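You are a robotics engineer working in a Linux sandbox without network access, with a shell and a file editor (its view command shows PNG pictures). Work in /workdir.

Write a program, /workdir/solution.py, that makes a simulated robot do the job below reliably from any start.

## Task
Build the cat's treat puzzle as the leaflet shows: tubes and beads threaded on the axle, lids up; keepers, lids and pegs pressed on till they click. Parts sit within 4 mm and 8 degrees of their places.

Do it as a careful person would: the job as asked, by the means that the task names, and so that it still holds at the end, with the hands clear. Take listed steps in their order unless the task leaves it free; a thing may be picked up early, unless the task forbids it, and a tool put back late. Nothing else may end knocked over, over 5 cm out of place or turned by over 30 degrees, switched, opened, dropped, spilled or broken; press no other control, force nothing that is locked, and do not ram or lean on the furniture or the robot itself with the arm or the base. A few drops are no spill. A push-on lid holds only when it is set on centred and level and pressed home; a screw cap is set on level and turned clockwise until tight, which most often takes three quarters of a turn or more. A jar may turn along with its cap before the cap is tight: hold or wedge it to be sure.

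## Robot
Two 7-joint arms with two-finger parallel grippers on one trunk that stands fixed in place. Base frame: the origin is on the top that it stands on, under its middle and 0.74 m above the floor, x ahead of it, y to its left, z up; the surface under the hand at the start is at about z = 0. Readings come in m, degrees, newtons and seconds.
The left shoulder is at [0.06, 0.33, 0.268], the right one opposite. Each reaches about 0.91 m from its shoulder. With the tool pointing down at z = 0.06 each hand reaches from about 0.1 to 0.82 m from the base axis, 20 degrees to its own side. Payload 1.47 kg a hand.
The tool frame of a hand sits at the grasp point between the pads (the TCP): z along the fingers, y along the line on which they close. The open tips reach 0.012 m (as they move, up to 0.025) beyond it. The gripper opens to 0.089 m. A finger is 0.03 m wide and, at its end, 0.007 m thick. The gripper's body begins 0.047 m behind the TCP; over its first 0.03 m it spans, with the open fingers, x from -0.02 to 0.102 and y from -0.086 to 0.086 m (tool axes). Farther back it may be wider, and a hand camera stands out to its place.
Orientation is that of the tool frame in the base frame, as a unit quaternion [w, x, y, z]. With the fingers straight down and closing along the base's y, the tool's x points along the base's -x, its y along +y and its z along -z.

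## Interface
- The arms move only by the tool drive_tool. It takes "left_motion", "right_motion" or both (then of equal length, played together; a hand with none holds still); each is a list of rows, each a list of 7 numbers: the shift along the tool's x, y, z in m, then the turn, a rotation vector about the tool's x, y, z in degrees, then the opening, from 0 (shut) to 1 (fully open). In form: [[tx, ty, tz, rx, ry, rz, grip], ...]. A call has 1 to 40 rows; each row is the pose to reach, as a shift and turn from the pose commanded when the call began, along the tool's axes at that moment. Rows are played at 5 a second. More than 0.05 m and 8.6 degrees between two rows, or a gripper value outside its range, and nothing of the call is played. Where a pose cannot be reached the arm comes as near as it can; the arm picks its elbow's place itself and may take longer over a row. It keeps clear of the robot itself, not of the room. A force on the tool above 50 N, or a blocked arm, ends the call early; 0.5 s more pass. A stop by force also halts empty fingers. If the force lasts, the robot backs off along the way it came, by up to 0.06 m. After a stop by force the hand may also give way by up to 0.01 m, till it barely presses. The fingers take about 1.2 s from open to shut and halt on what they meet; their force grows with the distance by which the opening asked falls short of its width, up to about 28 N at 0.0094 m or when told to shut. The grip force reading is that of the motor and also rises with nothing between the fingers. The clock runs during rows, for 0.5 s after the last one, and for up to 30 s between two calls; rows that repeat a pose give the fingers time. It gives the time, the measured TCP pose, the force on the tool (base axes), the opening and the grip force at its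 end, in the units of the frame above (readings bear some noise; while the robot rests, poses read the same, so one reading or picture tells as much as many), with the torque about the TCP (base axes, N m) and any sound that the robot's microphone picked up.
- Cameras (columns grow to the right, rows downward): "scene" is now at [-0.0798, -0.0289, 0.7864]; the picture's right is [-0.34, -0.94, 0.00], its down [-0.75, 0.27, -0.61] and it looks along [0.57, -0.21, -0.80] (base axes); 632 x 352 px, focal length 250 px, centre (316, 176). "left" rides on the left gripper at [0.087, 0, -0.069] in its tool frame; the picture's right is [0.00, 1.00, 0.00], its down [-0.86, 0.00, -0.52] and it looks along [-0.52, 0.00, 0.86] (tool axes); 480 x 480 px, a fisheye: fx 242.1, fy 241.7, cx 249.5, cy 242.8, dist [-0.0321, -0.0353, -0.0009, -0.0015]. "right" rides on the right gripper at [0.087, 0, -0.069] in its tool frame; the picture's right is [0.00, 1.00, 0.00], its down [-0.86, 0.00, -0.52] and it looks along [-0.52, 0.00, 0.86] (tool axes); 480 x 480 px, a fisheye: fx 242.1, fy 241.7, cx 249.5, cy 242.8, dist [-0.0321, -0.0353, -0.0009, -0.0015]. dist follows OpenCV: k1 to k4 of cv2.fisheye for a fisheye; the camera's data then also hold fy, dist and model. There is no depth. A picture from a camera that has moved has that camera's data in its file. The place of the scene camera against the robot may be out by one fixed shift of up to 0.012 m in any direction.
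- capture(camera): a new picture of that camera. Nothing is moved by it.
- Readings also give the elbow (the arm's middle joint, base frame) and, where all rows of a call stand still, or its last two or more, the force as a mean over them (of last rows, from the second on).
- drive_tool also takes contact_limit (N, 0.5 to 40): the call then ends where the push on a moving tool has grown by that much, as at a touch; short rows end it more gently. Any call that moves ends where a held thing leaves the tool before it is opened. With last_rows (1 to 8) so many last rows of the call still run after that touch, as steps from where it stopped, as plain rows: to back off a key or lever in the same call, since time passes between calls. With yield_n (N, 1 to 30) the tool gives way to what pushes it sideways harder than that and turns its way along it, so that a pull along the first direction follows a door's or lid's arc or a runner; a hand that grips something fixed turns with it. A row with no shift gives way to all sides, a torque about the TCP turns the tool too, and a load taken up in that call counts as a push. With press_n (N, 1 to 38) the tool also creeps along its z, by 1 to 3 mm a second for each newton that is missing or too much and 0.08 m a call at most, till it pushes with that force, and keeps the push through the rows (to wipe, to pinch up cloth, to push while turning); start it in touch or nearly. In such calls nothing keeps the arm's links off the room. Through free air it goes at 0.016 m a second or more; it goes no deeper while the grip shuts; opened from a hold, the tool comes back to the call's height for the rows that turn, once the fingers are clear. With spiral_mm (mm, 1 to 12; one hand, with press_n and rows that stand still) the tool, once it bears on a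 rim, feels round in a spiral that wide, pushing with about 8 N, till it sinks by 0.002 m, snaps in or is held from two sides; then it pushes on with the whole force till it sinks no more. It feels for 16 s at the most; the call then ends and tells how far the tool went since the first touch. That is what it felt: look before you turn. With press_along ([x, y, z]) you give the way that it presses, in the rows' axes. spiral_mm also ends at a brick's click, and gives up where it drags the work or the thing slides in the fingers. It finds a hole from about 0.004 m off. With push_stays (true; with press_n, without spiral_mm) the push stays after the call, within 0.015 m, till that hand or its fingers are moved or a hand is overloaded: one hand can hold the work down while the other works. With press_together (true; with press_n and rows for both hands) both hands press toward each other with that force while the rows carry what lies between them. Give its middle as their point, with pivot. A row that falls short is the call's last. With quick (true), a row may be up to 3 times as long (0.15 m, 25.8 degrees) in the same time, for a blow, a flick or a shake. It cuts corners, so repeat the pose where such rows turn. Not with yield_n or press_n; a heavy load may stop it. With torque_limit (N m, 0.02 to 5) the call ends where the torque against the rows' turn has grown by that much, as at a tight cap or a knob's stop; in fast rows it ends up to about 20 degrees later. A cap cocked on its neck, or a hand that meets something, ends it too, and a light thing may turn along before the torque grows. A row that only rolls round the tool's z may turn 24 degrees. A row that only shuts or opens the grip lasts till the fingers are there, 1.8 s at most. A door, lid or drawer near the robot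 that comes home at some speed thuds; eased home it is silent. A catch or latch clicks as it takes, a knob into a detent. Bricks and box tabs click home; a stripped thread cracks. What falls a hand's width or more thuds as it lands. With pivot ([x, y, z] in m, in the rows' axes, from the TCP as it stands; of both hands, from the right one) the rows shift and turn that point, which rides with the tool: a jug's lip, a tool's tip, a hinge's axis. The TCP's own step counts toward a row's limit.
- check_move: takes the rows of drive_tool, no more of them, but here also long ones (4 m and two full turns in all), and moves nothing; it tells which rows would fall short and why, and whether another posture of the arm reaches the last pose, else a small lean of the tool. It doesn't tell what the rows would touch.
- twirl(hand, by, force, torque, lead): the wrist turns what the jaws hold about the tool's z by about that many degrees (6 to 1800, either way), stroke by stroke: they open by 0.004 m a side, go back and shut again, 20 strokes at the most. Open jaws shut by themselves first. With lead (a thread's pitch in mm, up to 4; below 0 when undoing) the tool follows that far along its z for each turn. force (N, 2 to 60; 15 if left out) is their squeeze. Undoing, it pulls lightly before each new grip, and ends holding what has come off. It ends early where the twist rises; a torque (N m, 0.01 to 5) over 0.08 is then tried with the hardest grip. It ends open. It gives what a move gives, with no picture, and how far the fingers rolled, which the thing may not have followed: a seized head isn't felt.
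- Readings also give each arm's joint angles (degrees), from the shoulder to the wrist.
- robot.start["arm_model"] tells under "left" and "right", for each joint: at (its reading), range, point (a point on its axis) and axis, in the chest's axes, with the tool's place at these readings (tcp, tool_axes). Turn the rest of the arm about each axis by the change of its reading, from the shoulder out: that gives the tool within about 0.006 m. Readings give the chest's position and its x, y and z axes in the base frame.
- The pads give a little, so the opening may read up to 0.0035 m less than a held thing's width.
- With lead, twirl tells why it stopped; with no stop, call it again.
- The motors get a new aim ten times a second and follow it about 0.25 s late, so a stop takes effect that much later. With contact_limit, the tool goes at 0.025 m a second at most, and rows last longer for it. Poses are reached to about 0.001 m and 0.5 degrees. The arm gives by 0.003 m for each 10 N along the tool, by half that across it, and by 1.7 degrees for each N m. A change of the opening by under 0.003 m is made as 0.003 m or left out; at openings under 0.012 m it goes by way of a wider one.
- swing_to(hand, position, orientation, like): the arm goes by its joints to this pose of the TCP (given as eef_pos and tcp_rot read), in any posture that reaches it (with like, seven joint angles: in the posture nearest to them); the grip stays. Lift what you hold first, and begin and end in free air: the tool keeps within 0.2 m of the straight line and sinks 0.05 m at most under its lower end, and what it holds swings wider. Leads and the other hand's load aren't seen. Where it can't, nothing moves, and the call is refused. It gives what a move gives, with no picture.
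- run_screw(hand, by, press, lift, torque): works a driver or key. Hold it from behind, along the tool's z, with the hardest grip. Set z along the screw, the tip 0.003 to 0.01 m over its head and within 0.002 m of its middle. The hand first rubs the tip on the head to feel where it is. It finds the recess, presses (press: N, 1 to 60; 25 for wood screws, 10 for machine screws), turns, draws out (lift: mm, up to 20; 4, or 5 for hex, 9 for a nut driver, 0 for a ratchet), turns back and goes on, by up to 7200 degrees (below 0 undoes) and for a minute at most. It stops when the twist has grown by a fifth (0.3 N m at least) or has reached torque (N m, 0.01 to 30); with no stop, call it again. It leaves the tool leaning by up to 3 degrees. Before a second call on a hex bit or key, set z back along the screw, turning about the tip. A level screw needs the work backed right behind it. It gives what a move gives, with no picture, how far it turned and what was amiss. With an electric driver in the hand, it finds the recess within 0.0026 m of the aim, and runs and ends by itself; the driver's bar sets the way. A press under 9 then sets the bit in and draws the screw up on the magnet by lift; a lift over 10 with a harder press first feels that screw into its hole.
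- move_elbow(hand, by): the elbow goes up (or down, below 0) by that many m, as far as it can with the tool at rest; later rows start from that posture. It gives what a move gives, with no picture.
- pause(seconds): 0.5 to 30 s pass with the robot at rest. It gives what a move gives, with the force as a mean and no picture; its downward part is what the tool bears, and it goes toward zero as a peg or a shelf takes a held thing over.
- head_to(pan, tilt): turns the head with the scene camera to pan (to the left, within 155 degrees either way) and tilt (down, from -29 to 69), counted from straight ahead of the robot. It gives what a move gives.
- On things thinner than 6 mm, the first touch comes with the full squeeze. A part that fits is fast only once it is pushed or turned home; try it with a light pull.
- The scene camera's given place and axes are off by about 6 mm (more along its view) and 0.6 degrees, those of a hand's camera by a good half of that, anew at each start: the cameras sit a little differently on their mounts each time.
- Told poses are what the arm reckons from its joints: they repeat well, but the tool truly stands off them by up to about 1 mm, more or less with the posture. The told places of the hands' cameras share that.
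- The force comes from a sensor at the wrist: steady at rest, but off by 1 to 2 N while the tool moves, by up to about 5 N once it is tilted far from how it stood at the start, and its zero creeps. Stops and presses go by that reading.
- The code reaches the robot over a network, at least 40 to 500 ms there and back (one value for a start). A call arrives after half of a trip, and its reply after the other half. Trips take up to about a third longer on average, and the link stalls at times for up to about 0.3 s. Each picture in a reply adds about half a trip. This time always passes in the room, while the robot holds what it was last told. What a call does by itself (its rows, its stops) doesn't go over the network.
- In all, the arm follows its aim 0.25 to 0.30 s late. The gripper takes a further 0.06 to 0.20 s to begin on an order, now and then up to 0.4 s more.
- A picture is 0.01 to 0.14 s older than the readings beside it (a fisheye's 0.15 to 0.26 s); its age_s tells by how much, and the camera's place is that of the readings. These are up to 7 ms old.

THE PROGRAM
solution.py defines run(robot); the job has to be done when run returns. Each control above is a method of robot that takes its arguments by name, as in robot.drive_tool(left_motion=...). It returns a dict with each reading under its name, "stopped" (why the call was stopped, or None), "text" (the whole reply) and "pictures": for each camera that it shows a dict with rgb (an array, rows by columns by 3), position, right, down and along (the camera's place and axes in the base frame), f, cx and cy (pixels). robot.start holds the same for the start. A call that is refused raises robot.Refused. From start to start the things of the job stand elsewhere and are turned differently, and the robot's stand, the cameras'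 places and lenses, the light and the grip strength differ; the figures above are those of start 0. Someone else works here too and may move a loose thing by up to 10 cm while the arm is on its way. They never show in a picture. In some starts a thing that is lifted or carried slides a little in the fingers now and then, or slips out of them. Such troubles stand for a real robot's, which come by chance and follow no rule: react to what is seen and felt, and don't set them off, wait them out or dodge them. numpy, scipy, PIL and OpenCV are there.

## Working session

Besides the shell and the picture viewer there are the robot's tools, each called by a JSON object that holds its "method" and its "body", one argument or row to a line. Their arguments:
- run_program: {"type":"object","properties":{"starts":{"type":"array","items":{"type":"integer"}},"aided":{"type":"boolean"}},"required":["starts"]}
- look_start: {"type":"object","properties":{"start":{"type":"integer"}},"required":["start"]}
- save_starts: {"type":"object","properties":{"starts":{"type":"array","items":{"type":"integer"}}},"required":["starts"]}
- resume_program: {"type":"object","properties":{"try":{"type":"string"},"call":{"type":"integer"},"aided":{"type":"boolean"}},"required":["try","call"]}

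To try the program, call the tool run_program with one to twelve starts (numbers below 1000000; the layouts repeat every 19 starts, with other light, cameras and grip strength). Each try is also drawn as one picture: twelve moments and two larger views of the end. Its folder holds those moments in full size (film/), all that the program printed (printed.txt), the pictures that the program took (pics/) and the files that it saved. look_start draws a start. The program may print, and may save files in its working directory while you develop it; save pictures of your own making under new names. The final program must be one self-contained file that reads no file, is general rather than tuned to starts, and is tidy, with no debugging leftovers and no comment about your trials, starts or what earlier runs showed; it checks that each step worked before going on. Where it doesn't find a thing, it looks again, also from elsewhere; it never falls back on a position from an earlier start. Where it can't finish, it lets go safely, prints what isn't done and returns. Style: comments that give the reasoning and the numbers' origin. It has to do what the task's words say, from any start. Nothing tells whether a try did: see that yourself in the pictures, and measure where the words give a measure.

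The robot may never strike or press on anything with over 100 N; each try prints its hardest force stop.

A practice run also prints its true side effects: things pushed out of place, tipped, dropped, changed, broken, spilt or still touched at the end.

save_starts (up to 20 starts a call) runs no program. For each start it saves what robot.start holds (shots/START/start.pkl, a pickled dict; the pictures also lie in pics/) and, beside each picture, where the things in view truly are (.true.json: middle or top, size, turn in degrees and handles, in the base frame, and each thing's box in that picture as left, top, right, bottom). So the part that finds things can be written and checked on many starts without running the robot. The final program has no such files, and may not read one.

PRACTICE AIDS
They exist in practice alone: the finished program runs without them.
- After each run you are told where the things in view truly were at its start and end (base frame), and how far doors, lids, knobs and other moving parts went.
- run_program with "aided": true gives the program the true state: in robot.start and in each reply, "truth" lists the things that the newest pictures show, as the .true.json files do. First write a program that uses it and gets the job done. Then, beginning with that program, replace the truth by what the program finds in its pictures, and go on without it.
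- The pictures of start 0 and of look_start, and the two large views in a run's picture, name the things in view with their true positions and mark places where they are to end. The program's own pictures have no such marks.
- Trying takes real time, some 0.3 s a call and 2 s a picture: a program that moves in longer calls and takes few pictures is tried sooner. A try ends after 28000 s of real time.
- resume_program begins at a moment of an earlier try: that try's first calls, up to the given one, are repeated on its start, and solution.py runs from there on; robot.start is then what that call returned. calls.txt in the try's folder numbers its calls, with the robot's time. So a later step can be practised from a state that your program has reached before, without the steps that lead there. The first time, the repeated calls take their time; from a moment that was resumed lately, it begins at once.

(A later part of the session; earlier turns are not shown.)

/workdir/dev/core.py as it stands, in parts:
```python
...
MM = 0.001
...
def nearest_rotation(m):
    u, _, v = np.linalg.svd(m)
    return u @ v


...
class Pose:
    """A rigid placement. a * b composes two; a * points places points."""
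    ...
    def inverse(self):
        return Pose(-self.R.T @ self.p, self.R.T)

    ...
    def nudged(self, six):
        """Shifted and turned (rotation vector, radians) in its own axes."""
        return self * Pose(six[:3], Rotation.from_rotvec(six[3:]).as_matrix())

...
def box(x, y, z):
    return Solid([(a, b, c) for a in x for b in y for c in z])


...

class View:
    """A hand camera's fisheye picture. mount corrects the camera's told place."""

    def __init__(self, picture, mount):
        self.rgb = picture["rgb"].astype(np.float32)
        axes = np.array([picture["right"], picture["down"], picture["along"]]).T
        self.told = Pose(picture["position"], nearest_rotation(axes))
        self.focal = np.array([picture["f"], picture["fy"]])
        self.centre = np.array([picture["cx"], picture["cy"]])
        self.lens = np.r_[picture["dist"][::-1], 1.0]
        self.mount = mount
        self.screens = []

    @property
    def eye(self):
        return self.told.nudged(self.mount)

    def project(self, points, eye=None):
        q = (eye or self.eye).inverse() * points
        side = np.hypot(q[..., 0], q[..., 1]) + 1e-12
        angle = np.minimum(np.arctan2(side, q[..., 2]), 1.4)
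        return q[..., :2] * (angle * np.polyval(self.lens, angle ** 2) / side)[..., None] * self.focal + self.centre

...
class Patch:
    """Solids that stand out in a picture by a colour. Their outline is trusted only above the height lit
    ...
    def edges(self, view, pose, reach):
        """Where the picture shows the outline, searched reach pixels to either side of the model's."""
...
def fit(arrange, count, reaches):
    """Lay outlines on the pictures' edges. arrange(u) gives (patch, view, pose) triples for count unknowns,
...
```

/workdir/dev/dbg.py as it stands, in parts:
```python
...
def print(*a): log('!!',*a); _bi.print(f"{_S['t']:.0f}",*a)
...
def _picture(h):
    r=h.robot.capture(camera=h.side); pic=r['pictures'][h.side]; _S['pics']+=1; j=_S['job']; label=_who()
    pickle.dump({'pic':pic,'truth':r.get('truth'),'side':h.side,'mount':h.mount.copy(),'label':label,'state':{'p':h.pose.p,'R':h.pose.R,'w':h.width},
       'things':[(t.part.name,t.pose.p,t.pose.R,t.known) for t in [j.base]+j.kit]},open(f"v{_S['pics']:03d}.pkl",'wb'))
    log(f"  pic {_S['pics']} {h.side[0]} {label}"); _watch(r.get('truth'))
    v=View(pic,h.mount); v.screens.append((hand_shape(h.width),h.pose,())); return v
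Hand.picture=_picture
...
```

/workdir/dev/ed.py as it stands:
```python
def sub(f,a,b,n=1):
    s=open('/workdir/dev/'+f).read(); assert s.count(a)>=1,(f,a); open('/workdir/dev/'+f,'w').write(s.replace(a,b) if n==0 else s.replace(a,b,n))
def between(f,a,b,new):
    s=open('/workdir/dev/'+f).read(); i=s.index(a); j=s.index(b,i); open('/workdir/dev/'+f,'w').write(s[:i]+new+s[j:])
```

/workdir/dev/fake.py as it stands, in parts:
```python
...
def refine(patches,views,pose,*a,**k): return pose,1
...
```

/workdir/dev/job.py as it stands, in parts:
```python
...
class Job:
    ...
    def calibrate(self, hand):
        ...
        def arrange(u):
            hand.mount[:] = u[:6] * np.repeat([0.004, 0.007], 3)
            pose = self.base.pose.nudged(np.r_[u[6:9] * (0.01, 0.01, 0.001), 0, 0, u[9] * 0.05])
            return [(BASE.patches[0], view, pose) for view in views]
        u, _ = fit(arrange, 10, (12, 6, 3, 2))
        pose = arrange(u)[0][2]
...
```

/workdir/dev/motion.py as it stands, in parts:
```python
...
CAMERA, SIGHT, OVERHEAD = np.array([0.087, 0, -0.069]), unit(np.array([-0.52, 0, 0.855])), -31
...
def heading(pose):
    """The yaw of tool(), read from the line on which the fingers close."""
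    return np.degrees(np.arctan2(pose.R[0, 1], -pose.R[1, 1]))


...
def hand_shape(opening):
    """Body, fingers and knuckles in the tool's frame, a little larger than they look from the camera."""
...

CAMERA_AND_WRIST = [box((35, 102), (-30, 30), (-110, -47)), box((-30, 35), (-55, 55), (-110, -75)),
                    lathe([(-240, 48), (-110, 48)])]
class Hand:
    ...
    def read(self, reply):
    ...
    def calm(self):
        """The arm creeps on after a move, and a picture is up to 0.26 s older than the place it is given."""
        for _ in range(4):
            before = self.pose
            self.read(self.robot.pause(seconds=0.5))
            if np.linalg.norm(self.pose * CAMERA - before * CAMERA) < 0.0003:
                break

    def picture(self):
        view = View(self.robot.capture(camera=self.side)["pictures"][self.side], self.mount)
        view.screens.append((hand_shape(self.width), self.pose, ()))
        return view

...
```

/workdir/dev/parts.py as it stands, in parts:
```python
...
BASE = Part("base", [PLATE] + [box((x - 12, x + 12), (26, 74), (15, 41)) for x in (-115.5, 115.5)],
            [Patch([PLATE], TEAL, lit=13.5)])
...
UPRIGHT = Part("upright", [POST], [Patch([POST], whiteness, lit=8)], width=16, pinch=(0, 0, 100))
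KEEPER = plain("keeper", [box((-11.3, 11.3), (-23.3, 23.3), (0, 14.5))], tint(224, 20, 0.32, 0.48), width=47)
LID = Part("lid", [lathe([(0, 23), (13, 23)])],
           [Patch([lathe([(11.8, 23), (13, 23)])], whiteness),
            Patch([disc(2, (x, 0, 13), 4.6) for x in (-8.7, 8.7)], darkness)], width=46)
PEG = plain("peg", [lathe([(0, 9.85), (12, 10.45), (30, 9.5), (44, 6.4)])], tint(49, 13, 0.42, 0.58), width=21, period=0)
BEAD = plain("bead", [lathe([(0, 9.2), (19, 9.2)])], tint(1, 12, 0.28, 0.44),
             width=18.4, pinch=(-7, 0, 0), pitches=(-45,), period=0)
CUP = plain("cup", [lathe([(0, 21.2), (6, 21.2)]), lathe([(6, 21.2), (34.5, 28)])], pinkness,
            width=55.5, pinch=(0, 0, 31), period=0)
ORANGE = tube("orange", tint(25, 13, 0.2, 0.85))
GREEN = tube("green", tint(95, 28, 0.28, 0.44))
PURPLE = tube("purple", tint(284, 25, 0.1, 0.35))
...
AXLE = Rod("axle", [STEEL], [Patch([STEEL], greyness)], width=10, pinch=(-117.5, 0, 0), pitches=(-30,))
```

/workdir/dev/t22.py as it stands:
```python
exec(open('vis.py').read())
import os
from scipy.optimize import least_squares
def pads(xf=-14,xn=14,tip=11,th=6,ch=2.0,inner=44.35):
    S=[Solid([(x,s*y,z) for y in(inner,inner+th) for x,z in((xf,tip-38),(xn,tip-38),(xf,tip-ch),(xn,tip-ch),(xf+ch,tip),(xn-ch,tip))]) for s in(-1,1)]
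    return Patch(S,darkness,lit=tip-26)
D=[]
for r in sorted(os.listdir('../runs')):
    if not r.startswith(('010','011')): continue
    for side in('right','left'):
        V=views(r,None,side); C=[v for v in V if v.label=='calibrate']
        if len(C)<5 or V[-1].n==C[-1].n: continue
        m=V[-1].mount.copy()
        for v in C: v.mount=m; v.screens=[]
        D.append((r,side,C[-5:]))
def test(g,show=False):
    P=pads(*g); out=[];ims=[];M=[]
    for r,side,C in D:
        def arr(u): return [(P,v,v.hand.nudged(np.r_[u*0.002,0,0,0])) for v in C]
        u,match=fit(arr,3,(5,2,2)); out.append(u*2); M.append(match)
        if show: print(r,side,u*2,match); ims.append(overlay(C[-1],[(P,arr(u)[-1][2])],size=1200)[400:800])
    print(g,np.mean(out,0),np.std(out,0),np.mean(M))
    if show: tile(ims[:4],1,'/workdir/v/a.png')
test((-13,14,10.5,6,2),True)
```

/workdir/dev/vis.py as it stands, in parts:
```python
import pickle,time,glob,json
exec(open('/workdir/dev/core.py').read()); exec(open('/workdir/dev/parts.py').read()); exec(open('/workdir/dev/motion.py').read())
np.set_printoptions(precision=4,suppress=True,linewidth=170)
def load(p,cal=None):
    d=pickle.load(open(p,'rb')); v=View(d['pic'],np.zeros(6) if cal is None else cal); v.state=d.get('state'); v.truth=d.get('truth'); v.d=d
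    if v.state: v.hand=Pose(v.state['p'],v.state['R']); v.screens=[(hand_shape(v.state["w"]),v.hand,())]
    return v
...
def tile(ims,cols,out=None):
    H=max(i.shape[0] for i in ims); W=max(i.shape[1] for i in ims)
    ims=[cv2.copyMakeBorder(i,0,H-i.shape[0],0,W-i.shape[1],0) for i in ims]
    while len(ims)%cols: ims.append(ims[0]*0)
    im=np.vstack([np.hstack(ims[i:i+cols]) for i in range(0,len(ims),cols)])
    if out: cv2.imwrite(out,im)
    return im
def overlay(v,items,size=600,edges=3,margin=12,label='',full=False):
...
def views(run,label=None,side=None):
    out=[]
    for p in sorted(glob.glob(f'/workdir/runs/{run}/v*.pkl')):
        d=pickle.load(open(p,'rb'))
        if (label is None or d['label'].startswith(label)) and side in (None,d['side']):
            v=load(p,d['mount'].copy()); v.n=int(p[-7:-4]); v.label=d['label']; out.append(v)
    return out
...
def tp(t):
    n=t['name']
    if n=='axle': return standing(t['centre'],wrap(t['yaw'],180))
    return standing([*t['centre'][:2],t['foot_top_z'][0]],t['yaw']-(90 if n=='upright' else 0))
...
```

```bash
cd /workdir/dev; grep -h -E "calm|CAL|STEP|swing" ../runs/012_start{4,15}/log.txt | cut -c1-150; grep -h "CAL" ../runs/012*/log.txt; sed -i "s/r.startswith(('010','011'))/r.startswith('012')/" t22.py; python t22.py
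```

```text
     4 c1    swing_to left None [ -4. -23.  -0. 131.   0.  72.  -4.]
     7 c2    swing_to right None [-20.  -3.  -4. 112.  -0.  72. -24.]
     7 c2 STEP 1 calibrate right
    14 c7    calm [0.47, 0.14, 0.0, 0.0] [-1.2  0.3 -0.7]
    21 c13    calm [0.5, 0.27, 0.0, 0.1] [ 0.  -0.4 -0.2]
    30 c19    calm [0.22, 0.1, 0.0, 0.1] [ 0.2  0.2 -0.3]
    37 c25    calm [1.01, 0.0, 0.0, 0.0] [-0.2  0.2  0.2]
    46 c31    calm [0.16, 0.0, 0.0, 0.0] [-0.2 -0.   0.4]
    55 c37    calm [0.47, 0.1, 0.0, 0.0] [ 0.2 -0.3 -0.5]
    55 c38  CAL right [-1.4  3.  -4.8  1.  -2.8  2.2] vs truth [-0.8  0.7 -0.5  0.4]
    55 c38 STEP 2 survey right  
    63 c43    calm [0.14, 0.0, 0.0, 0.0] [ 0.9 -0.1 -0.3]
    70 c49    calm [0.1, 0.0, 0.0, 0.0] [-0.4 -0.4 -0.9]
    79 c55    calm [0.14, 0.0, 0.0, 0.0] [0.4 0.4 0.6]
    85 c61    calm [0.39, 0.0, 0.0, 0.0] [ 0.2 -0.7 -0.3]
    85 c62 STEP 3 calibrate left
    97 c68    calm [0.19, 0.0, 0.0, 0.0] [-2.6 -0.1 -2.1]
   105 c74    calm [0.33, 0.0, 0.1, 0.1] [ 0.1 -0.1  0.2]
   113 c80    calm [0.3, 0.0, 0.0, 0.0] [0.3 0.1 0.5]
   121 c86    calm [0.58, 0.0, 0.0, 0.1] [ 0.1  0.4 -0.4]
   131 c93    calm [0.3, 0.0, 0.0, 0.0] [-0.4 -0.2  0.4]
   139 c99    calm [0.28, 0.0, 0.0, 0.0] [-0.1  0.3 -0.2]
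   139 c100  CAL left [-0.7  0.4  1.4 -3.6  1.6  0.6] vs truth [-1.3 -0.3 -0.5  0.4]
   139 c100 STEP 4 survey left  
   146 c105    calm [0.0, 0.0, 0.0, 0.0] [-0.2 -0.3 -0.7]
   152 c111    calm [0.14, 0.0, 0.0, 0.1] [-0.3  0.3 -0.1]
     4 c1    swing_to left None [ -4. -23.  -1. 131.  -0.  72.  -4.]
     7 c2    swing_to right None [-22.  -3.  -2. 112.  -0.  71. -24.]
     7 c2 STEP 1 calibrate right
    14 c7    calm [0.32, 0.0, 0.0, 0.0] [-1.5  0.2  0.8]
    23 c13    calm [0.52, 0.1, 0.0, 0.0] [-0.4  0.5 -0.5]
    32 c19    calm [0.1, 0.0, 0.0, 0.0] [ 0.4 -0.2  0.3]
    40 c25    calm [0.41, 0.1, 0.0, 0.0] [ 0.  -0.2 -0.5]
    50 c31    calm [0.22, 0.0, 0.0, 0.0] [-0.9 -0.2  0.5]
    59 c37    calm [0.33, 0.14, 0.0, 0.0] [ 0.8  0.7 -0.7]
    59 c38  CAL right [-0.8  1.4  8.1  0.4  0.3 -4.8] vs truth [-0.1  0.8 -0.5  0.2]
    59 c38 STEP 2 survey right  
    68 c43    calm [0.1, 0.0, 0.0, 0.13] [ 1.9 -0.8 -0.6]
    76 c49    calm [0.14, 0.0, 0.0, 0.0] [-0.1 -0.2 -0. ]
    86 c55    calm [0.54, 0.1, 0.0, 0.0] [ 0.2  0.5 -0.2]
    93 c61    calm [0.14, 0.1, 0.1, 0.1] [ 0.2 -0.   0.3]
    93 c62 STEP 3 calibrate left
   106 c68    calm [0.68, 0.0, 0.0, 0.0] [-1.7 -0.2 -2.2]
   115 c74    calm [0.51, 0.1, 0.0, 0.1] [-0.7 -0.5  0.4]
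   124 c80    calm [0.15, 0.0, 0.0, 0.0] [ 0.5  0.3 -0. ]
   132 c86    calm [0.3, 0.1, 0.0, 0.0] [-0.2 -0.2 -0.1]
   144 c93    calm [0.47, 0.1, 0.0, 0.0] [ 0.6 -0.2 -0. ]
   152 c99    calm [0.2, 0.1, 0.0, 0.0] [0.1 0.1 0.2]
   152 c100  CAL left [-2.   4.3  7.9 -0.3 -2.7 -1.1] vs truth [-0.5  1.5 -0.5  0.3]
   152 c100 STEP 4 survey left  
   160 c105    calm [0.1, 0.0, 0.1, 0.1] [-1.1  0.  -0.2]
   167 c111    calm [0.2, 0.1, 0.1, 0.0] [0.4 0.3 1. ]
    57 c38  CAL right [ 1.7  5.  -1.7  0.  -2.1 -4.9] vs truth [-1.1  0.7 -0.5  0. ]
   142 c99  CAL left [ 3.9  0.4 -0.3 -6.9  0.3 -4.2] vs truth [ 0.5  1.7 -0.5  0.1]
    59 c38  CAL right [-0.8  1.4  8.1  0.4  0.3 -4.8] vs truth [-0.1  0.8 -0.5  0.2]
   152 c100  CAL left [-2.   4.3  7.9 -0.3 -2.7 -1.1] vs truth [-0.5  1.5 -0.5  0.3]
    55 c38  CAL right [-1.4  3.  -4.8  1.  -2.8  2.2] vs truth [-0.8  0.7 -0.5  0.4]
   139 c100  CAL left [-0.7  0.4  1.4 -3.6  1.6  0.6] vs truth [-1.3 -0.3 -0.5  0.4]
    57 c38  CAL right [ 1.3 -2.1  2.4 -4.8  4.4 -0.6] vs truth [ 0.5 -0.5 -0.5  0. ]
   131 c88  CAL left [ 2.5  0.1  2.1 -0.3  2.2 -2.8] vs truth [ 1.1 -0.8 -0.5  0. ]
    64 c38  CAL right [ 3.3  2.4 -0.4 -1.8  0.2 -0.6] vs truth [ 0.6  0.  -0.5 -0.1]
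   148 c88  CAL left [-0.2  1.8  2.5 -1.5 -1.9 -0.3] vs truth [ 1.2  0.8 -0.5  0.2]
   114 c74  CAL right [-1.   2.8  1.5 -3.9 -2.  -3.6] vs truth [ 0.9  0.2 -0.5  0.1]
   209 c137  CAL left [-1.5  2.5  1.9  2.7  3.8 -0.6] vs truth [ 0.8  0.2 -0.5  0.2]
012_start14 right [ 1.1032 -0.6262 -0.2695] 0.34424083769633507
012_start14 left [ 0.9773  0.0099 -0.5144] 0.2859007832898172
012_start15 right [ 0.1771 -0.4464 -0.5743] 0.4016990291262136
012_start15 left [ 0.5402 -0.3646 -0.4252] 0.3325301204819277
012_start4 right [ 2.3803 -0.131  -0.7086] 0.44148936170212766
012_start4 left [ 0.8889  0.6094 -0.9546] 0.32564102564102565
012_start5 right [0.2985 0.7525 0.0813] 0.37012987012987014
012_start5 left [0.6678 0.7481 1.0036] 0.28367875647668395
012_start6 right [0.2904 0.4231 0.3855] 0.4540682414698163
012_start6 left [-0.4103  0.1071 -0.3642] 0.4203084832904884
012_start8 right [0.1548 0.6452 0.4816] 0.4371794871794872
012_start8 left [0.8577 0.0236 0.7945] 0.29510309278350516
(-13, 14, 10.5, 6, 2) [ 0.6605  0.1459 -0.0887] [0.6623 0.4647 0.6004] 0.36599742410560815
```

```bash
cd /workdir/dev; cat > t24.py <<'E'
exec(open('t22.py').read().split('def test')[0])
def pads(xf,xn,tip,th,rec,inner=44.35):
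    # pad (inner) and the finger behind it, which reaches rec further
    S=[box((xf,xn),(s*inner,s*(inner+2)),(-26,tip)) for s in(-1,1)]+[box((xf,xn),(s*(inner+2),s*(inner+th)),(-26,tip+rec)) for s in(-1,1)]
    return Patch(S,darkness,lit=-10)
def pads(xf,xn,tip,th,inner=44.35):
    return Patch([box((xf,xn),(s*inner,s*(inner+th)),(-26,tip)) for s in(-1,1)],darkness,lit=-10)
g=np.array([-13,14,11,6.]); U=np.zeros((len(D),3))
for it,reach in enumerate((6,4,3,2,2)):
    A=[];b=[]
    P=pads(*g)
    for k,(r,side,C) in enumerate(D):
        for v in C:
            q=v.hand*Pose(U[k]*MM); pts,px,nr,n=P.edges(v,q,reach)
            def miss(p): return ((v.project(q*p)-px)*nr).sum(1)
            m0=miss(pts); row=np.zeros((len(pts),4+3*len(D)))
            p=pts*1000
            for j,(sel,d) in enumerate([(abs(p[:,0]-g[0])<.01,X),(abs(p[:,0]-g[1])<.01,X),(abs(p[:,2]-g[2])<.01,Z),(abs(abs(p[:,1])-44.35-g[3])<.01,Y*np.sign(p[:,1:2]))]):
                row[:,j]=(miss(pts+d*1e-4*sel[:,None])-m0)*10
            for j in range(3): row[:,4+3*k+j]=(miss(pts+np.eye(3)[j]*1e-4)-m0)*10
            A.append(row); b.append(m0)
    A=np.vstack(A); b=np.concatenate(b); w=1/(1+(b/(reach/3))**2)
    pri=np.r_[np.zeros(4),np.ones(3*len(D))*5]
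    x=-np.linalg.solve((A.T*w)@A+np.diag(pri+1e-3),(A.T*w)@b+pri*np.r_[np.zeros(4),U.ravel()])
    g+=x[:4]; U+=x[4:].reshape(-1,3); print(g,np.median(abs(b)),len(b))
print(U.round(2),U.std(0))
P=pads(*g); tile([overlay(D[k][2][-1],[(P,D[k][2][-1].hand*Pose(U[k]*MM))],size=1200)[400:800] for k in (0,2,4,7)],1,'/workdir/v/a.png')
E
python t24.py
```

```text
[-13.4182  14.5557  10.4029   6.697 ] 1.9261823296546878 8302
[-13.7085  14.734   10.2636   7.2045] 1.4198806285858128 8379
[-13.8641  14.8067  10.2188   7.4314] 1.2097153663635265 8375
[-13.936   14.8312  10.2106   7.5481] 1.0148964524269102 8224
[-13.9948  14.8632  10.1944   7.6213] 0.9559181928634601 8278
[[ 0.15 -0.68 -0.51]
 [-0.44 -0.02 -0.48]
 [ 0.52 -0.51 -0.41]
 [-0.27 -0.42 -0.24]
 [-0.31 -0.29 -0.13]
 [-2.05  0.68 -0.22]
 [ 0.47  0.79  0.17]
 [ 0.04  1.05  0.84]
 [ 0.8   0.42  0.3 ]
 [ 0.58  0.05 -0.42]
 [ 0.73  0.66  0.59]
 [-0.23  0.05  0.5 ]] [0.744  0.5412 0.4435]
```

View /workdir/v/a.png

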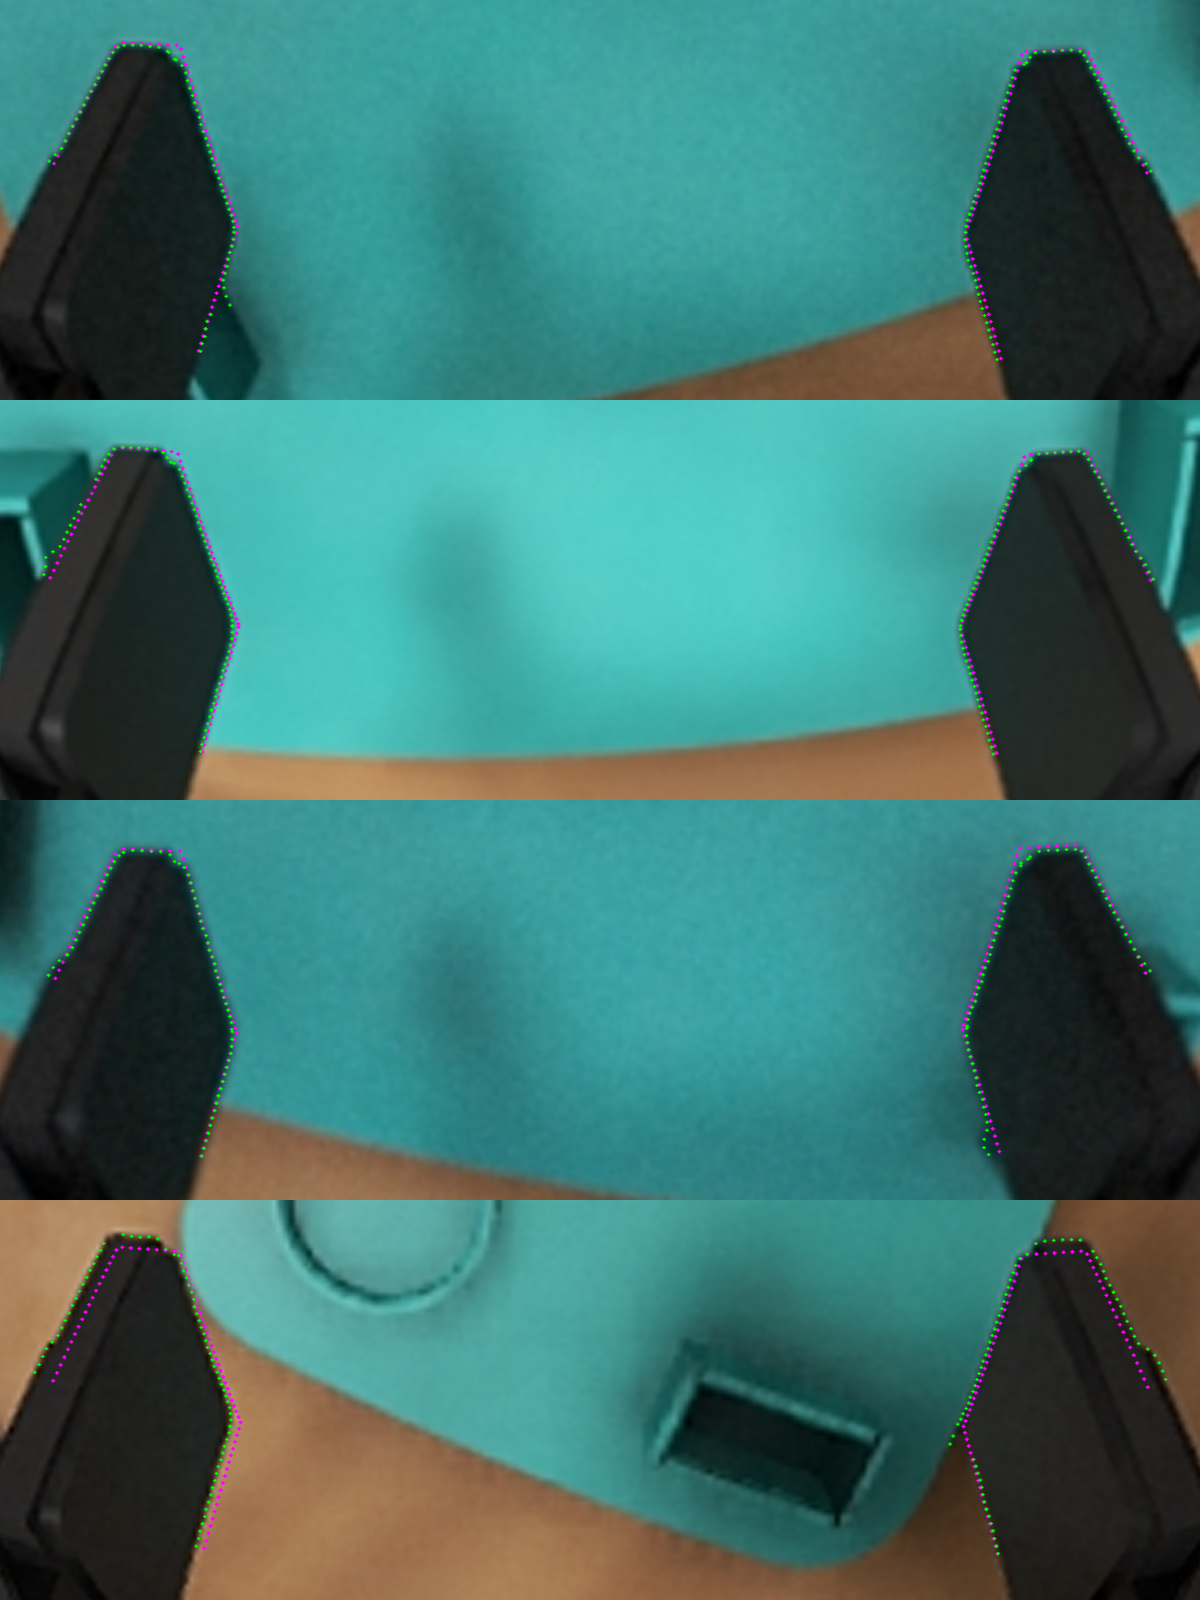

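```bash
cd /workdir/dev; cat > t23.py <<'E'
exec(open('vis.py').read())
P=Patch([box((-14,14.9),(s*44.35,s*52),(-26,10.2)) for s in(-1,1)],darkness,lit=-10)
for r,side in (('012_start5','left'),('012_start5','right'),('012_start4','left')):
    V=views(r,None,side); m=V[-1].mount
    R0=None
    for v in V[:22]:
        v.mount=m; v.screens=[]
        q=v.hand.inverse()*v.told
        R0=q.R if R0 is None else R0
        p,match=refine([P],[v],v.hand,(3,3,3,0,0,0),v.hand,(10,5,2))
        print(v.n,v.label[:12],q.p*1000,Rotation.from_matrix(q.R@R0.T).as_rotvec(degrees=True),'fingers in cam',(v.eye.inverse()*p).p*1000,round(match,2),v.hand.p,round(heading(v.hand)))
E
python t23.py
```

```text
9 overlook<cal [ 88.1737   0.149  -68.9519] [0. 0. 0.] fingers in cam [ -2.2719  38.0004 101.7292] 0.91 [ 0.5409 -0.2041  0.2355] -48
10 calibrate [ 87.2278   1.1524 -69.3102] [-0.0878  0.1444 -0.0831] fingers in cam [ -2.2141  38.0091 101.6757] 0.91 [ 0.5655 -0.1816  0.1952] 0
11 calibrate [ 85.6641   0.9716 -69.7   ] [-0.1487 -0.0191 -0.1491] fingers in cam [ -2.1651  38.0106 101.7388] 0.9 [ 0.5794 -0.1236  0.185 ] 80
12 calibrate [ 87.1052   1.3147 -69.4067] [-0.1194 -0.0078 -0.1034] fingers in cam [ -2.2156  38.0038 101.6645] 0.91 [ 0.5679 -0.1808  0.1185] 20
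13 calibrate [ 87.8934  -0.9717 -68.8812] [-0.0101 -0.1164 -0.0163] fingers in cam [ -2.2656  38.0101 101.7006] 0.91 [ 0.576  -0.1442  0.1805] -100
14 calibrate [ 88.0872   0.1782 -68.5299] [-0.0235  0.0387  0.0059] fingers in cam [ -2.2197  37.9767 101.7502] 0.88 [ 0.5378 -0.1441  0.1585] -50
15 overlook<sur [ 87.789    0.7578 -69.0541] [-0.0506  0.075  -0.0444] fingers in cam [ -2.2451  37.9838 101.6769] 0.92 [0.5181 0.0875 0.2336] -28
16 overlook<sur [ 87.8615   0.9138 -69.0957] [-0.1263  0.032   0.0245] fingers in cam [ -2.1918  37.9786 101.586 ] 0.88 [0.5136 0.2006 0.2339] -16
1 overlook<cal [ 86.5314   0.8709 -69.2837] [0. 0. 0.] fingers in cam [ -1.59    39.4883 101.7333] 0.92 [ 0.4951 -0.2096  0.2494] 15
2 calibrate [ 86.951    0.8858 -69.2771] [0.0935 0.0329 0.0246] fingers in cam [ -1.6894  39.5533 101.5759] 0.92 [ 0.5456 -0.2296  0.1938] 0
3 calibrate [ 85.8251   0.3011 -69.5365] [-0.0048 -0.0882 -0.0458] fingers in cam [ -1.559   39.5035 101.7128] 0.92 [ 0.5649 -0.2249  0.1658] 90
4 calibrate [ 86.3274   0.6559 -69.0553] [ 0.0026 -0.0605  0.0513] fingers in cam [ -1.5961  39.5001 101.6979] 0.93 [ 0.595  -0.1994  0.1089] 45
5 calibrate [ 87.5927  -0.1497 -68.9539] [ 0.2003 -0.1109  0.041 ] fingers in cam [ -1.6793  39.5216 101.7077] 0.92 [ 0.5658 -0.2334  0.1656] -80
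6 calibrate [ 86.8888   1.0944 -69.235 ] [ 0.0922 -0.0846  0.1115] fingers in cam [ -1.6752  39.4882 101.7022] 0.89 [ 0.5421 -0.2291  0.0969] 0
7 overlook<sur [ 87.1371   0.5325 -68.832 ] [ 0.0241 -0.0613  0.0849] fingers in cam [ -1.6108  39.5088 101.7478] 0.91 [ 0.5072 -0.6009  0.2342] -31
8 overlook<sur [ 87.0152   0.8274 -69.2933] [ 0.0919 -0.0687  0.1148] fingers in cam [ -1.6558  39.5228 101.6973] 0.9 [ 0.5053 -0.4876  0.2337] -20
11 overlook<cal [ 86.3157   1.8019 -70.0321] [0. 0. 0.] fingers in cam [  1.2077  37.5531 103.1279] 0.9 [ 0.5259 -0.1986  0.2339] -49
12 calibrate [ 85.3209   0.5679 -70.2171] [ 0.0325 -0.0629  0.0276] fingers in cam [  1.198   37.6115 103.137 ] 0.91 [ 0.5508 -0.1787  0.1952] 0
13 calibrate [ 85.9836  -1.7106 -69.6416] [0.0545 0.1289 0.0017] fingers in cam [  1.2038  37.5692 103.0947] 0.9 [ 0.5645 -0.1209  0.1857] 80
14 calibrate [ 84.6829  -0.1988 -70.2098] [0.037  0.1339 0.0472] fingers in cam [  1.1976  37.5628 103.0898] 0.92 [ 0.5531 -0.1786  0.1179] 20
15 calibrate [ 87.4588   1.987  -69.2682] [-0.0325  0.066  -0.075 ] fingers in cam [  1.2403  37.5832 103.0757] 0.92 [ 0.5601 -0.1418  0.1814] -100
16 calibrate [ 86.3469   1.6393 -70.0395] [-0.0448 -0.0344 -0.0539] fingers in cam [  1.2241  37.5839 103.1385] 0.92 [ 0.5232 -0.1417  0.1579] -50
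17 overlook<sur [ 85.7471   1.7112 -70.233 ] [ 0.0253 -0.1201  0.0177] fingers in cam [  1.1876  37.5649 103.1339] 0.92 [0.5169 0.0872 0.2333] -28
18 overlook<sur [ 85.5384   1.4416 -70.4835] [-0.0238 -0.0584  0.0038] fingers in cam [  1.2025  37.5962 103.1605] 0.9 [0.5139 0.2005 0.2339] -16
```

```bash
cd /workdir/dev; cat > /tmp/e.py <<'E'
exec(open('/workdir/dev/ed.py').read())
sub('core.py','''    """A hand camera's fisheye picture. mount corrects the camera's told place."""

    def __init__(self, picture, mount):
        self.rgb = picture["rgb"].astype(np.float32)
        axes = np.array([picture["right"], picture["down"], picture["along"]]).T
        self.told = Pose(picture["position"], nearest_rotation(axes))
''','''    """A hand camera's fisheye picture. The camera is placed by the TCP's reading, from which its told place
    strays by a millimetre or two with the posture; mount corrects for how it sits on the hand."""

    def __init__(self, picture, hand, mount):
        self.rgb = picture["rgb"].astype(np.float32)
        axes = nearest_rotation(np.array([picture["right"], picture["down"], picture["along"]]).T)
        self.hand, self.told = hand, Pose(hand.p - axes @ TCP_FROM_CAMERA, axes)
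''')
sub('core.py','''class View:''','''TCP_FROM_CAMERA = np.array([0, 0.039, 0.104])


class View:''')
sub('motion.py','''        for _ in range(4):
            before = self.pose
            self.read(self.robot.pause(seconds=0.5))
            if np.linalg.norm(self.pose * CAMERA - before * CAMERA) < 0.0003:
                break
''','''        self.read(self.robot.pause(seconds=0.7))
''')
sub('motion.py','''["pictures"][self.side], self.mount)
        view.screens.append((hand_shape(self.width), self.pose, ()))''','''["pictures"][self.side], self.pose, self.mount)
        view.screens.append((hand_shape(self.width), self.pose, [OPEN_FINGERS]))''')
sub('motion.py','''CAMERA_AND_WRIST =''','''OPEN_FINGERS = Patch([box((-14, 14.9), (side * 44.35, side * 52), (-26, 10.2)) for side in (-1, 1)], darkness, lit=-10)
CAMERA_AND_WRIST =''')
sub('dbg.py','v=View(pic,h.mount); v.screens.append((hand_shape(h.width),h.pose,())); return v','v=View(pic,h.pose,h.mount); v.screens.append((hand_shape(h.width),h.pose,[OPEN_FINGERS])); return v')
sub('vis.py',"v=View(d['pic'],np.zeros(6)","v=View(d['pic'],Pose(d['state']['p'],d['state']['R']),np.zeros(6)")
sub('vis.py',"v.hand,())]","v.hand,[OPEN_FINGERS])]")
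E
python /tmp/e.py
cat > t25.py <<'E'
exec(open('vis.py').read())
import os,sys
res={}
for r in sorted(os.listdir('../runs')):
    if not r.startswith('012'): continue
    for side in('right','left'):
        V=views(r,None,side); C=[v for v in V if v.label=='calibrate'][-5:]
        base=Pose(*[t for t in C[-1].d['things']][0][1:3]); tb=[tp(t) for t in C[-1].truth if 'base' in t['name']][0]
        for fingers in (0,1):
            mount=np.zeros(6)
            for v in V: v.mount=mount
            def arrange(u):
                mount[:]=u[:6]*np.repeat([0.004,0.007],3)
                pose=base.nudged(np.r_[u[6:9]*(0.01,0.01,0.001),0,0,u[9]*0.05])
                return [(BASE.patches[0],v,pose) for v in C]+[(OPEN_FINGERS,v,v.hand) for v in C if fingers]
            u,m=fit(arrange,10,(14,8,4,2)); pose=arrange(u)[0][2]
            f=np.mean([(v.hand.inverse()*refine([OPEN_FINGERS],[v],v.hand,(3,3,3,0,0,0),v.hand,(10,5,2))[0]).p for v in C],0)*1000
            per=np.array([(refine(BASE.patches,[v],pose,(3,3,0,0,0,2))[0].p-pose.p)[:2]*1000 for v in C])
            print(r,side,fingers,(mount*1000).round(1),f'{m:.2f}',((pose.p-tb.p)*1000).round(1),round(pose.yaw-tb.yaw,1),'fingers',f.round(2),'scatter',per.std(0).round(2))
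            res.setdefault(fingers,[]).append(np.r_[f,(pose.p-tb.p)*1000])
for k in res: print(k,np.mean(res[k],0),np.std(res[k],0))
E
python t25.py
```

```text
012_start14 right 0 [ 1.7  4.8 -1.9 -1.  -2.3 -3.9] 0.97 [-0.5 -0.2  0.1] -0.0 fingers [ 0.65  0.06 -0.41] scatter [0.07 0.19]
012_start14 right 1 [ 1.6  5.3 -1.3  1.1 -1.9 -3.9] 0.96 [-0.5 -0.2 -0.4] -0.0 fingers [ 0.04 -0.   -0.04] scatter [0.12 0.21]
012_start14 left 0 [ 4.1  1.4 -0.4 -6.  -0.1 -3.1] 0.97 [2.  0.7 1.1] 0.0 fingers [ 0.58  1.08 -0.09] scatter [0.21 0.18]
012_start14 left 1 [ 2.5  2.  -0.1 -4.   5.  -1.9] 0.95 [1.9 0.7 1. ] 0.0 fingers [ 0.04  0.01 -0.  ] scatter [0.27 0.15]
012_start15 right 0 [-0.7  1.9  7.9 -0.1 -0.4 -3.7] 0.96 [-0.3 -0.1  0.5] 0.2 fingers [ 0.51  0.03 -0.48] scatter [0.12 0.09]
012_start15 right 1 [-0.9  2.2  8.5  1.4  0.3 -5.1] 0.95 [-0.4 -0.1 -0. ] 0.3 fingers [ 0.04 -0.   -0.04] scatter [0.18 0.1 ]
012_start15 left 0 [-2.1  4.7  7.1 -1.2 -2.6 -2.2] 0.99 [-0.2 -0.1  0.4] 0.4 fingers [ 0.51  0.41 -0.47] scatter [0.1  0.12]
012_start15 left 1 [-2.7  5.   7.7  0.1 -0.8 -0.3] 0.97 [-0.4 -0.3 -0. ] 0.3 fingers [ 0.04  0.01 -0.03] scatter [0.14 0.09]
012_start4 right 0 [-1.7  4.1 -5.2  2.3 -1.4  1.4] 0.97 [0.2 0.4 0.2] 0.5 fingers [ 0.27 -0.1  -0.07] scatter [0.07 0.07]
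012_start4 right 1 [-1.7  4.4 -5.   3.3 -1.2 -0.4] 0.95 [0.2 0.4 0.1] 0.5 fingers [ 0.01 -0.    0.01] scatter [0.05 0.09]
012_start4 left 0 [-0.8  1.1  1.4 -3.2  2.4  0.5] 0.99 [ 0.7 -0.  -0.1] 0.5 fingers [-0.2   0.68  0.38] scatter [0.06 0.21]
012_start4 left 1 [-1.7  1.1  1.1 -3.3  5.   2.3] 0.96 [0.6 0.1 0.4] 0.4 fingers [-0.    0.01  0.01] scatter [0.09 0.2 ]
012_start5 right 0 [ 1.5 -1.1  2.1 -3.8  3.8 -1.6] 0.97 [0.  0.3 0.3] 0.1 fingers [ 0.36  0.27 -0.18] scatter [0.1  0.13]
012_start5 right 1 [ 1.1 -0.8  2.4 -2.5  4.8 -0.2] 0.95 [0.  0.3 0.1] 0.0 fingers [ 0.02 -0.   -0.02] scatter [0.14 0.13]
012_start5 left 0 [ 2.6  0.7  2.1 -0.3  1.7 -3.1] 0.97 [0.1 0.4 0.3] 0.0 fingers [ 0.3   0.67 -0.02] scatter [0.14 0.1 ]
012_start5 left 1 [ 1.6  1.1  2.2  0.7  4.7 -2.1] 0.95 [0.1 0.4 0.3] -0.0 fingers [ 0.03  0.01 -0.  ] scatter [0.14 0.09]
012_start6 right 0 [ 2.9  3.2 -0.6 -1.8  1.4 -1.7] 0.97 [-0.1  0.  -0.2] 0.0 fingers [0.29 0.1  0.14] scatter [0.06 0.06]
012_start6 right 1 [ 2.8  3.7 -0.6 -0.5  1.7 -1.1] 0.95 [-0.2  0.  -0.2] 0.0 fingers [0.02 0.   0.  ] scatter [0.07 0.05]
012_start6 left 0 [-0.1  2.5  1.9 -2.1 -2.5 -0.6] 0.99 [0.3 0.4 0.3] 0.2 fingers [ 0.57  0.68 -0.75] scatter [0.06 0.06]
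012_start6 left 1 [-1.   2.7  2.7 -0.9  0.2  3.4] 0.97 [ 0.1  0.2 -0.4] 0.0 fingers [ 0.04  0.01 -0.03] scatter [0.16 0.04]
012_start8 right 0 [-0.8  3.5  1.4 -3.7 -3.  -2.6] 0.97 [0.  0.9 0.2] 0.0 fingers [0.53 0.07 0.45] scatter [0.18 0.1 ]
012_start8 right 1 [-0.8  4.4  1.2 -1.  -2.8 -2.1] 0.96 [-0.1  0.9  0.4] 0.0 fingers [ 0.02 -0.    0.03] scatter [0.21 0.1 ]
012_start8 left 0 [-1.5  3.   1.6  2.4  3.9 -1.3] 0.99 [-1.   0.6  0.2] 0.3 fingers [ 0.37  0.56 -0.92] scatter [0.08 0.17]
012_start8 left 1 [-2.1  3.   2.5  2.7  5.7  3.5] 0.97 [-1.2  0.5 -0.6] 0.0 fingers [ 0.03  0.01 -0.05] scatter [0.15 0.21]
0 [ 0.3944  0.3762 -0.2022  0.1029  0.2782  0.2676] [0.2166 0.3452 0.4024 0.6883 0.3397 0.3049]
1 [ 0.0287  0.0056 -0.0144  0.0137  0.2412  0.0644] [0.0141 0.0074 0.0234 0.7058 0.3428 0.4106]
```

```bash
cd /workdir/dev; cat > /tmp/e.py <<'E'
exec(open('/workdir/dev/ed.py').read())
sub('motion.py','box((-14, 14.9), (side * 44.35, side * 52), (-26, 10.2))','box((-13.6, 15.3), (side * 44.35, side * 52), (-26, 10))')
sub('job.py','''            return [(BASE.patches[0], view, pose) for view in views]
        u, _ = fit(arrange, 10, (12, 6, 3, 2))''','''            return [(BASE.patches[0], view, pose) for view in views] + [(OPEN_FINGERS, view, view.hand) for view in views]
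        u, _ = fit(arrange, 10, (14, 8, 4, 2))''')
E
python /tmp/e.py
cat >> vis.py <<'E'
def recal(run,side='right'):
    V=views(run,None,side); C=[v for v in V if v.label=='calibrate'][-5:]
    base=Pose(*C[-1].d['things'][0][1:3]); mount=np.zeros(6)
    for v in V: v.mount=mount
    def arrange(u):
        mount[:]=u[:6]*np.repeat([0.004,0.007],3)
        pose=base.nudged(np.r_[u[6:9]*(0.01,0.01,0.001),0,0,u[9]*0.05])
        return [(BASE.patches[0],v,pose) for v in C]+[(OPEN_FINGERS,v,v.hand) for v in C]
    arrange(fit(arrange,10,(14,8,4,2))[0]); return V
PARTS={p.name:p for p in [BASE,UPRIGHT,KEEPER,LID,PEG,BEAD,CUP,ORANGE,GREEN,PURPLE,AXLE]}
def things(v,name): return [Pose(p,R) for n,p,R,k in v.d['things'] if n==name]
def screens(v):
    v.screens=v.screens[:1]+[(PARTS[n].solids,Pose(p,R),PARTS[n].patches) for n,p,R,k in v.d['things'][1:] if k and np.linalg.norm((p-v.eye.p)[:2])<0.25]
E
cat > t26.py <<'E'
exec(open('vis.py').read())
ims=[]
for r in ('011_start5','011_start14','011_start15'):
    V=[v for v in recal(r) if v.label.startswith('sight')]
    print(r,[(v.n,v.label) for v in V])
    for v in V[2:4]+V[-2:]:
        a=things(v,'axle')[0]; tip=a*np.array([.1175,0,0])
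        c=v.project(tip); im=cv2.warpAffine(v.rgb,np.array([[2.5,0,240-2.5*c[0]],[0,2.5,340-2.5*c[1]]]),(480,520),flags=cv2.INTER_CUBIC).clip(0,255).astype(np.uint8)[:,:,::-1].copy(); ims.append(im)
        print([t for t in v.truth if t['name']=='axle'])
tile(ims,4,'/workdir/v/a.png')
E
python t26.py
```

```text
011_start5 [(36, 'sight_axle<present_axle'), (37, 'sight_axle<present_axle'), (38, 'sight_axle<thread_tube'), (39, 'sight_axle<thread_tube'), (42, 'sight_axle<thread_bead'), (43, 'sight_axle<thread_bead'), (44, 'sight_axle<thread_bead'), (45, 'sight_axle<thread_bead'), (46, 'sight_axle<thread_bead'), (47, 'sight_axle<thread_bead'), (48, 'sight_axle<thread_bead'), (49, 'sight_axle<thread_bead')]
[{'name': 'axle', 'centre': [0.314, 0.304, 0.065], 'size': [0.235, 0.01, 0.01], 'yaw': -80.0, 'tilt': 2, 'foot_top_z': [0.055, 0.075]}]
[{'name': 'axle', 'centre': [0.314, 0.304, 0.065], 'size': [0.235, 0.01, 0.01], 'yaw': -80.0, 'tilt': 2, 'foot_top_z': [0.055, 0.075]}]
[{'name': 'axle', 'centre': [0.314, 0.304, 0.063], 'size': [0.235, 0.01, 0.01], 'yaw': -80.0, 'tilt': 1, 'foot_top_z': [0.055, 0.071]}]
[{'name': 'axle', 'centre': [0.314, 0.304, 0.063], 'size': [0.235, 0.01, 0.01], 'yaw': -80.0, 'tilt': 1, 'foot_top_z': [0.055, 0.071]}]
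011_start14 [(32, 'sight_axle<present_axle'), (33, 'sight_axle<present_axle'), (34, 'sight_axle<present_axle'), (35, 'sight_axle<present_axle'), (36, 'sight_axle<thread_tube'), (37, 'sight_axle<thread_tube'), (40, 'sight_axle<thread_bead'), (41, 'sight_axle<thread_bead'), (42, 'sight_axle<thread_bead'), (43, 'sight_axle<thread_bead'), (44, 'sight_axle<thread_bead'), (45, 'sight_axle<thread_bead'), (46, 'sight_axle<thread_bead'), (47, 'sight_axle<thread_bead')]
[{'name': 'axle', 'centre': [0.319, 0.358, 0.065], 'size': [0.235, 0.01, 0.01], 'yaw': -80.0, 'tilt': 1, 'foot_top_z': [0.058, 0.071]}]
[{'name': 'axle', 'centre': [0.319, 0.358, 0.064], 'size': [0.235, 0.01, 0.01], 'yaw': -80.0, 'tilt': 1, 'foot_top_z': [0.058, 0.071]}]
[{'name': 'axle', 'centre': [0.323, 0.353, 0.065], 'size': [0.235, 0.01, 0.01], 'yaw': -80.0, 'tilt': 1, 'foot_top_z': [0.059, 0.071]}]
[{'name': 'axle', 'centre': [0.323, 0.353, 0.065], 'size': [0.235, 0.01, 0.01], 'yaw': -80.0, 'tilt': 1, 'foot_top_z': [0.059, 0.071]}]
011_start15 [(32, 'sight_axle<present_axle'), (33, 'sight_axle<present_axle'), (34, 'sight_axle<present_axle'), (35, 'sight_axle<present_axle'), (36, 'sight_axle<thread_tube'), (37, 'sight_axle<thread_tube'), (40, 'sight_axle<thread_bead'), (41, 'sight_axle<thread_bead'), (42, 'sight_axle<thread_bead'), (43, 'sight_axle<thread_bead'), (44, 'sight_axle<thread_bead'), (45, 'sight_axle<thread_bead'), (46, 'sight_axle<thread_bead'), (47, 'sight_axle<thread_bead')]
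[{'name': 'axle', 'centre': [0.31, 0.308, 0.064], 'size': [0.235, 0.01, 0.01], 'yaw': -80.0, 'tilt': 1, 'foot_top_z': [0.058, 0.071]}]
[{'name': 'axle', 'centre': [0.31, 0.308, 0.064], 'size': [0.235, 0.01, 0.01], 'yaw': -80.0, 'tilt': 1, 'foot_top_z': [0.058, 0.071]}]
[{'name': 'axle', 'centre': [0.312, 0.303, 0.064], 'size': [0.235, 0.01, 0.01], 'yaw': -79.0, 'tilt': 1, 'foot_top_z': [0.058, 0.07]}]
[{'name': 'axle', 'centre': [0.312, 0.303, 0.064], 'size': [0.235, 0.01, 0.01], 'yaw': -79.0, 'tilt': 1, 'foot_top_z': [0.058, 0.07]}]
```

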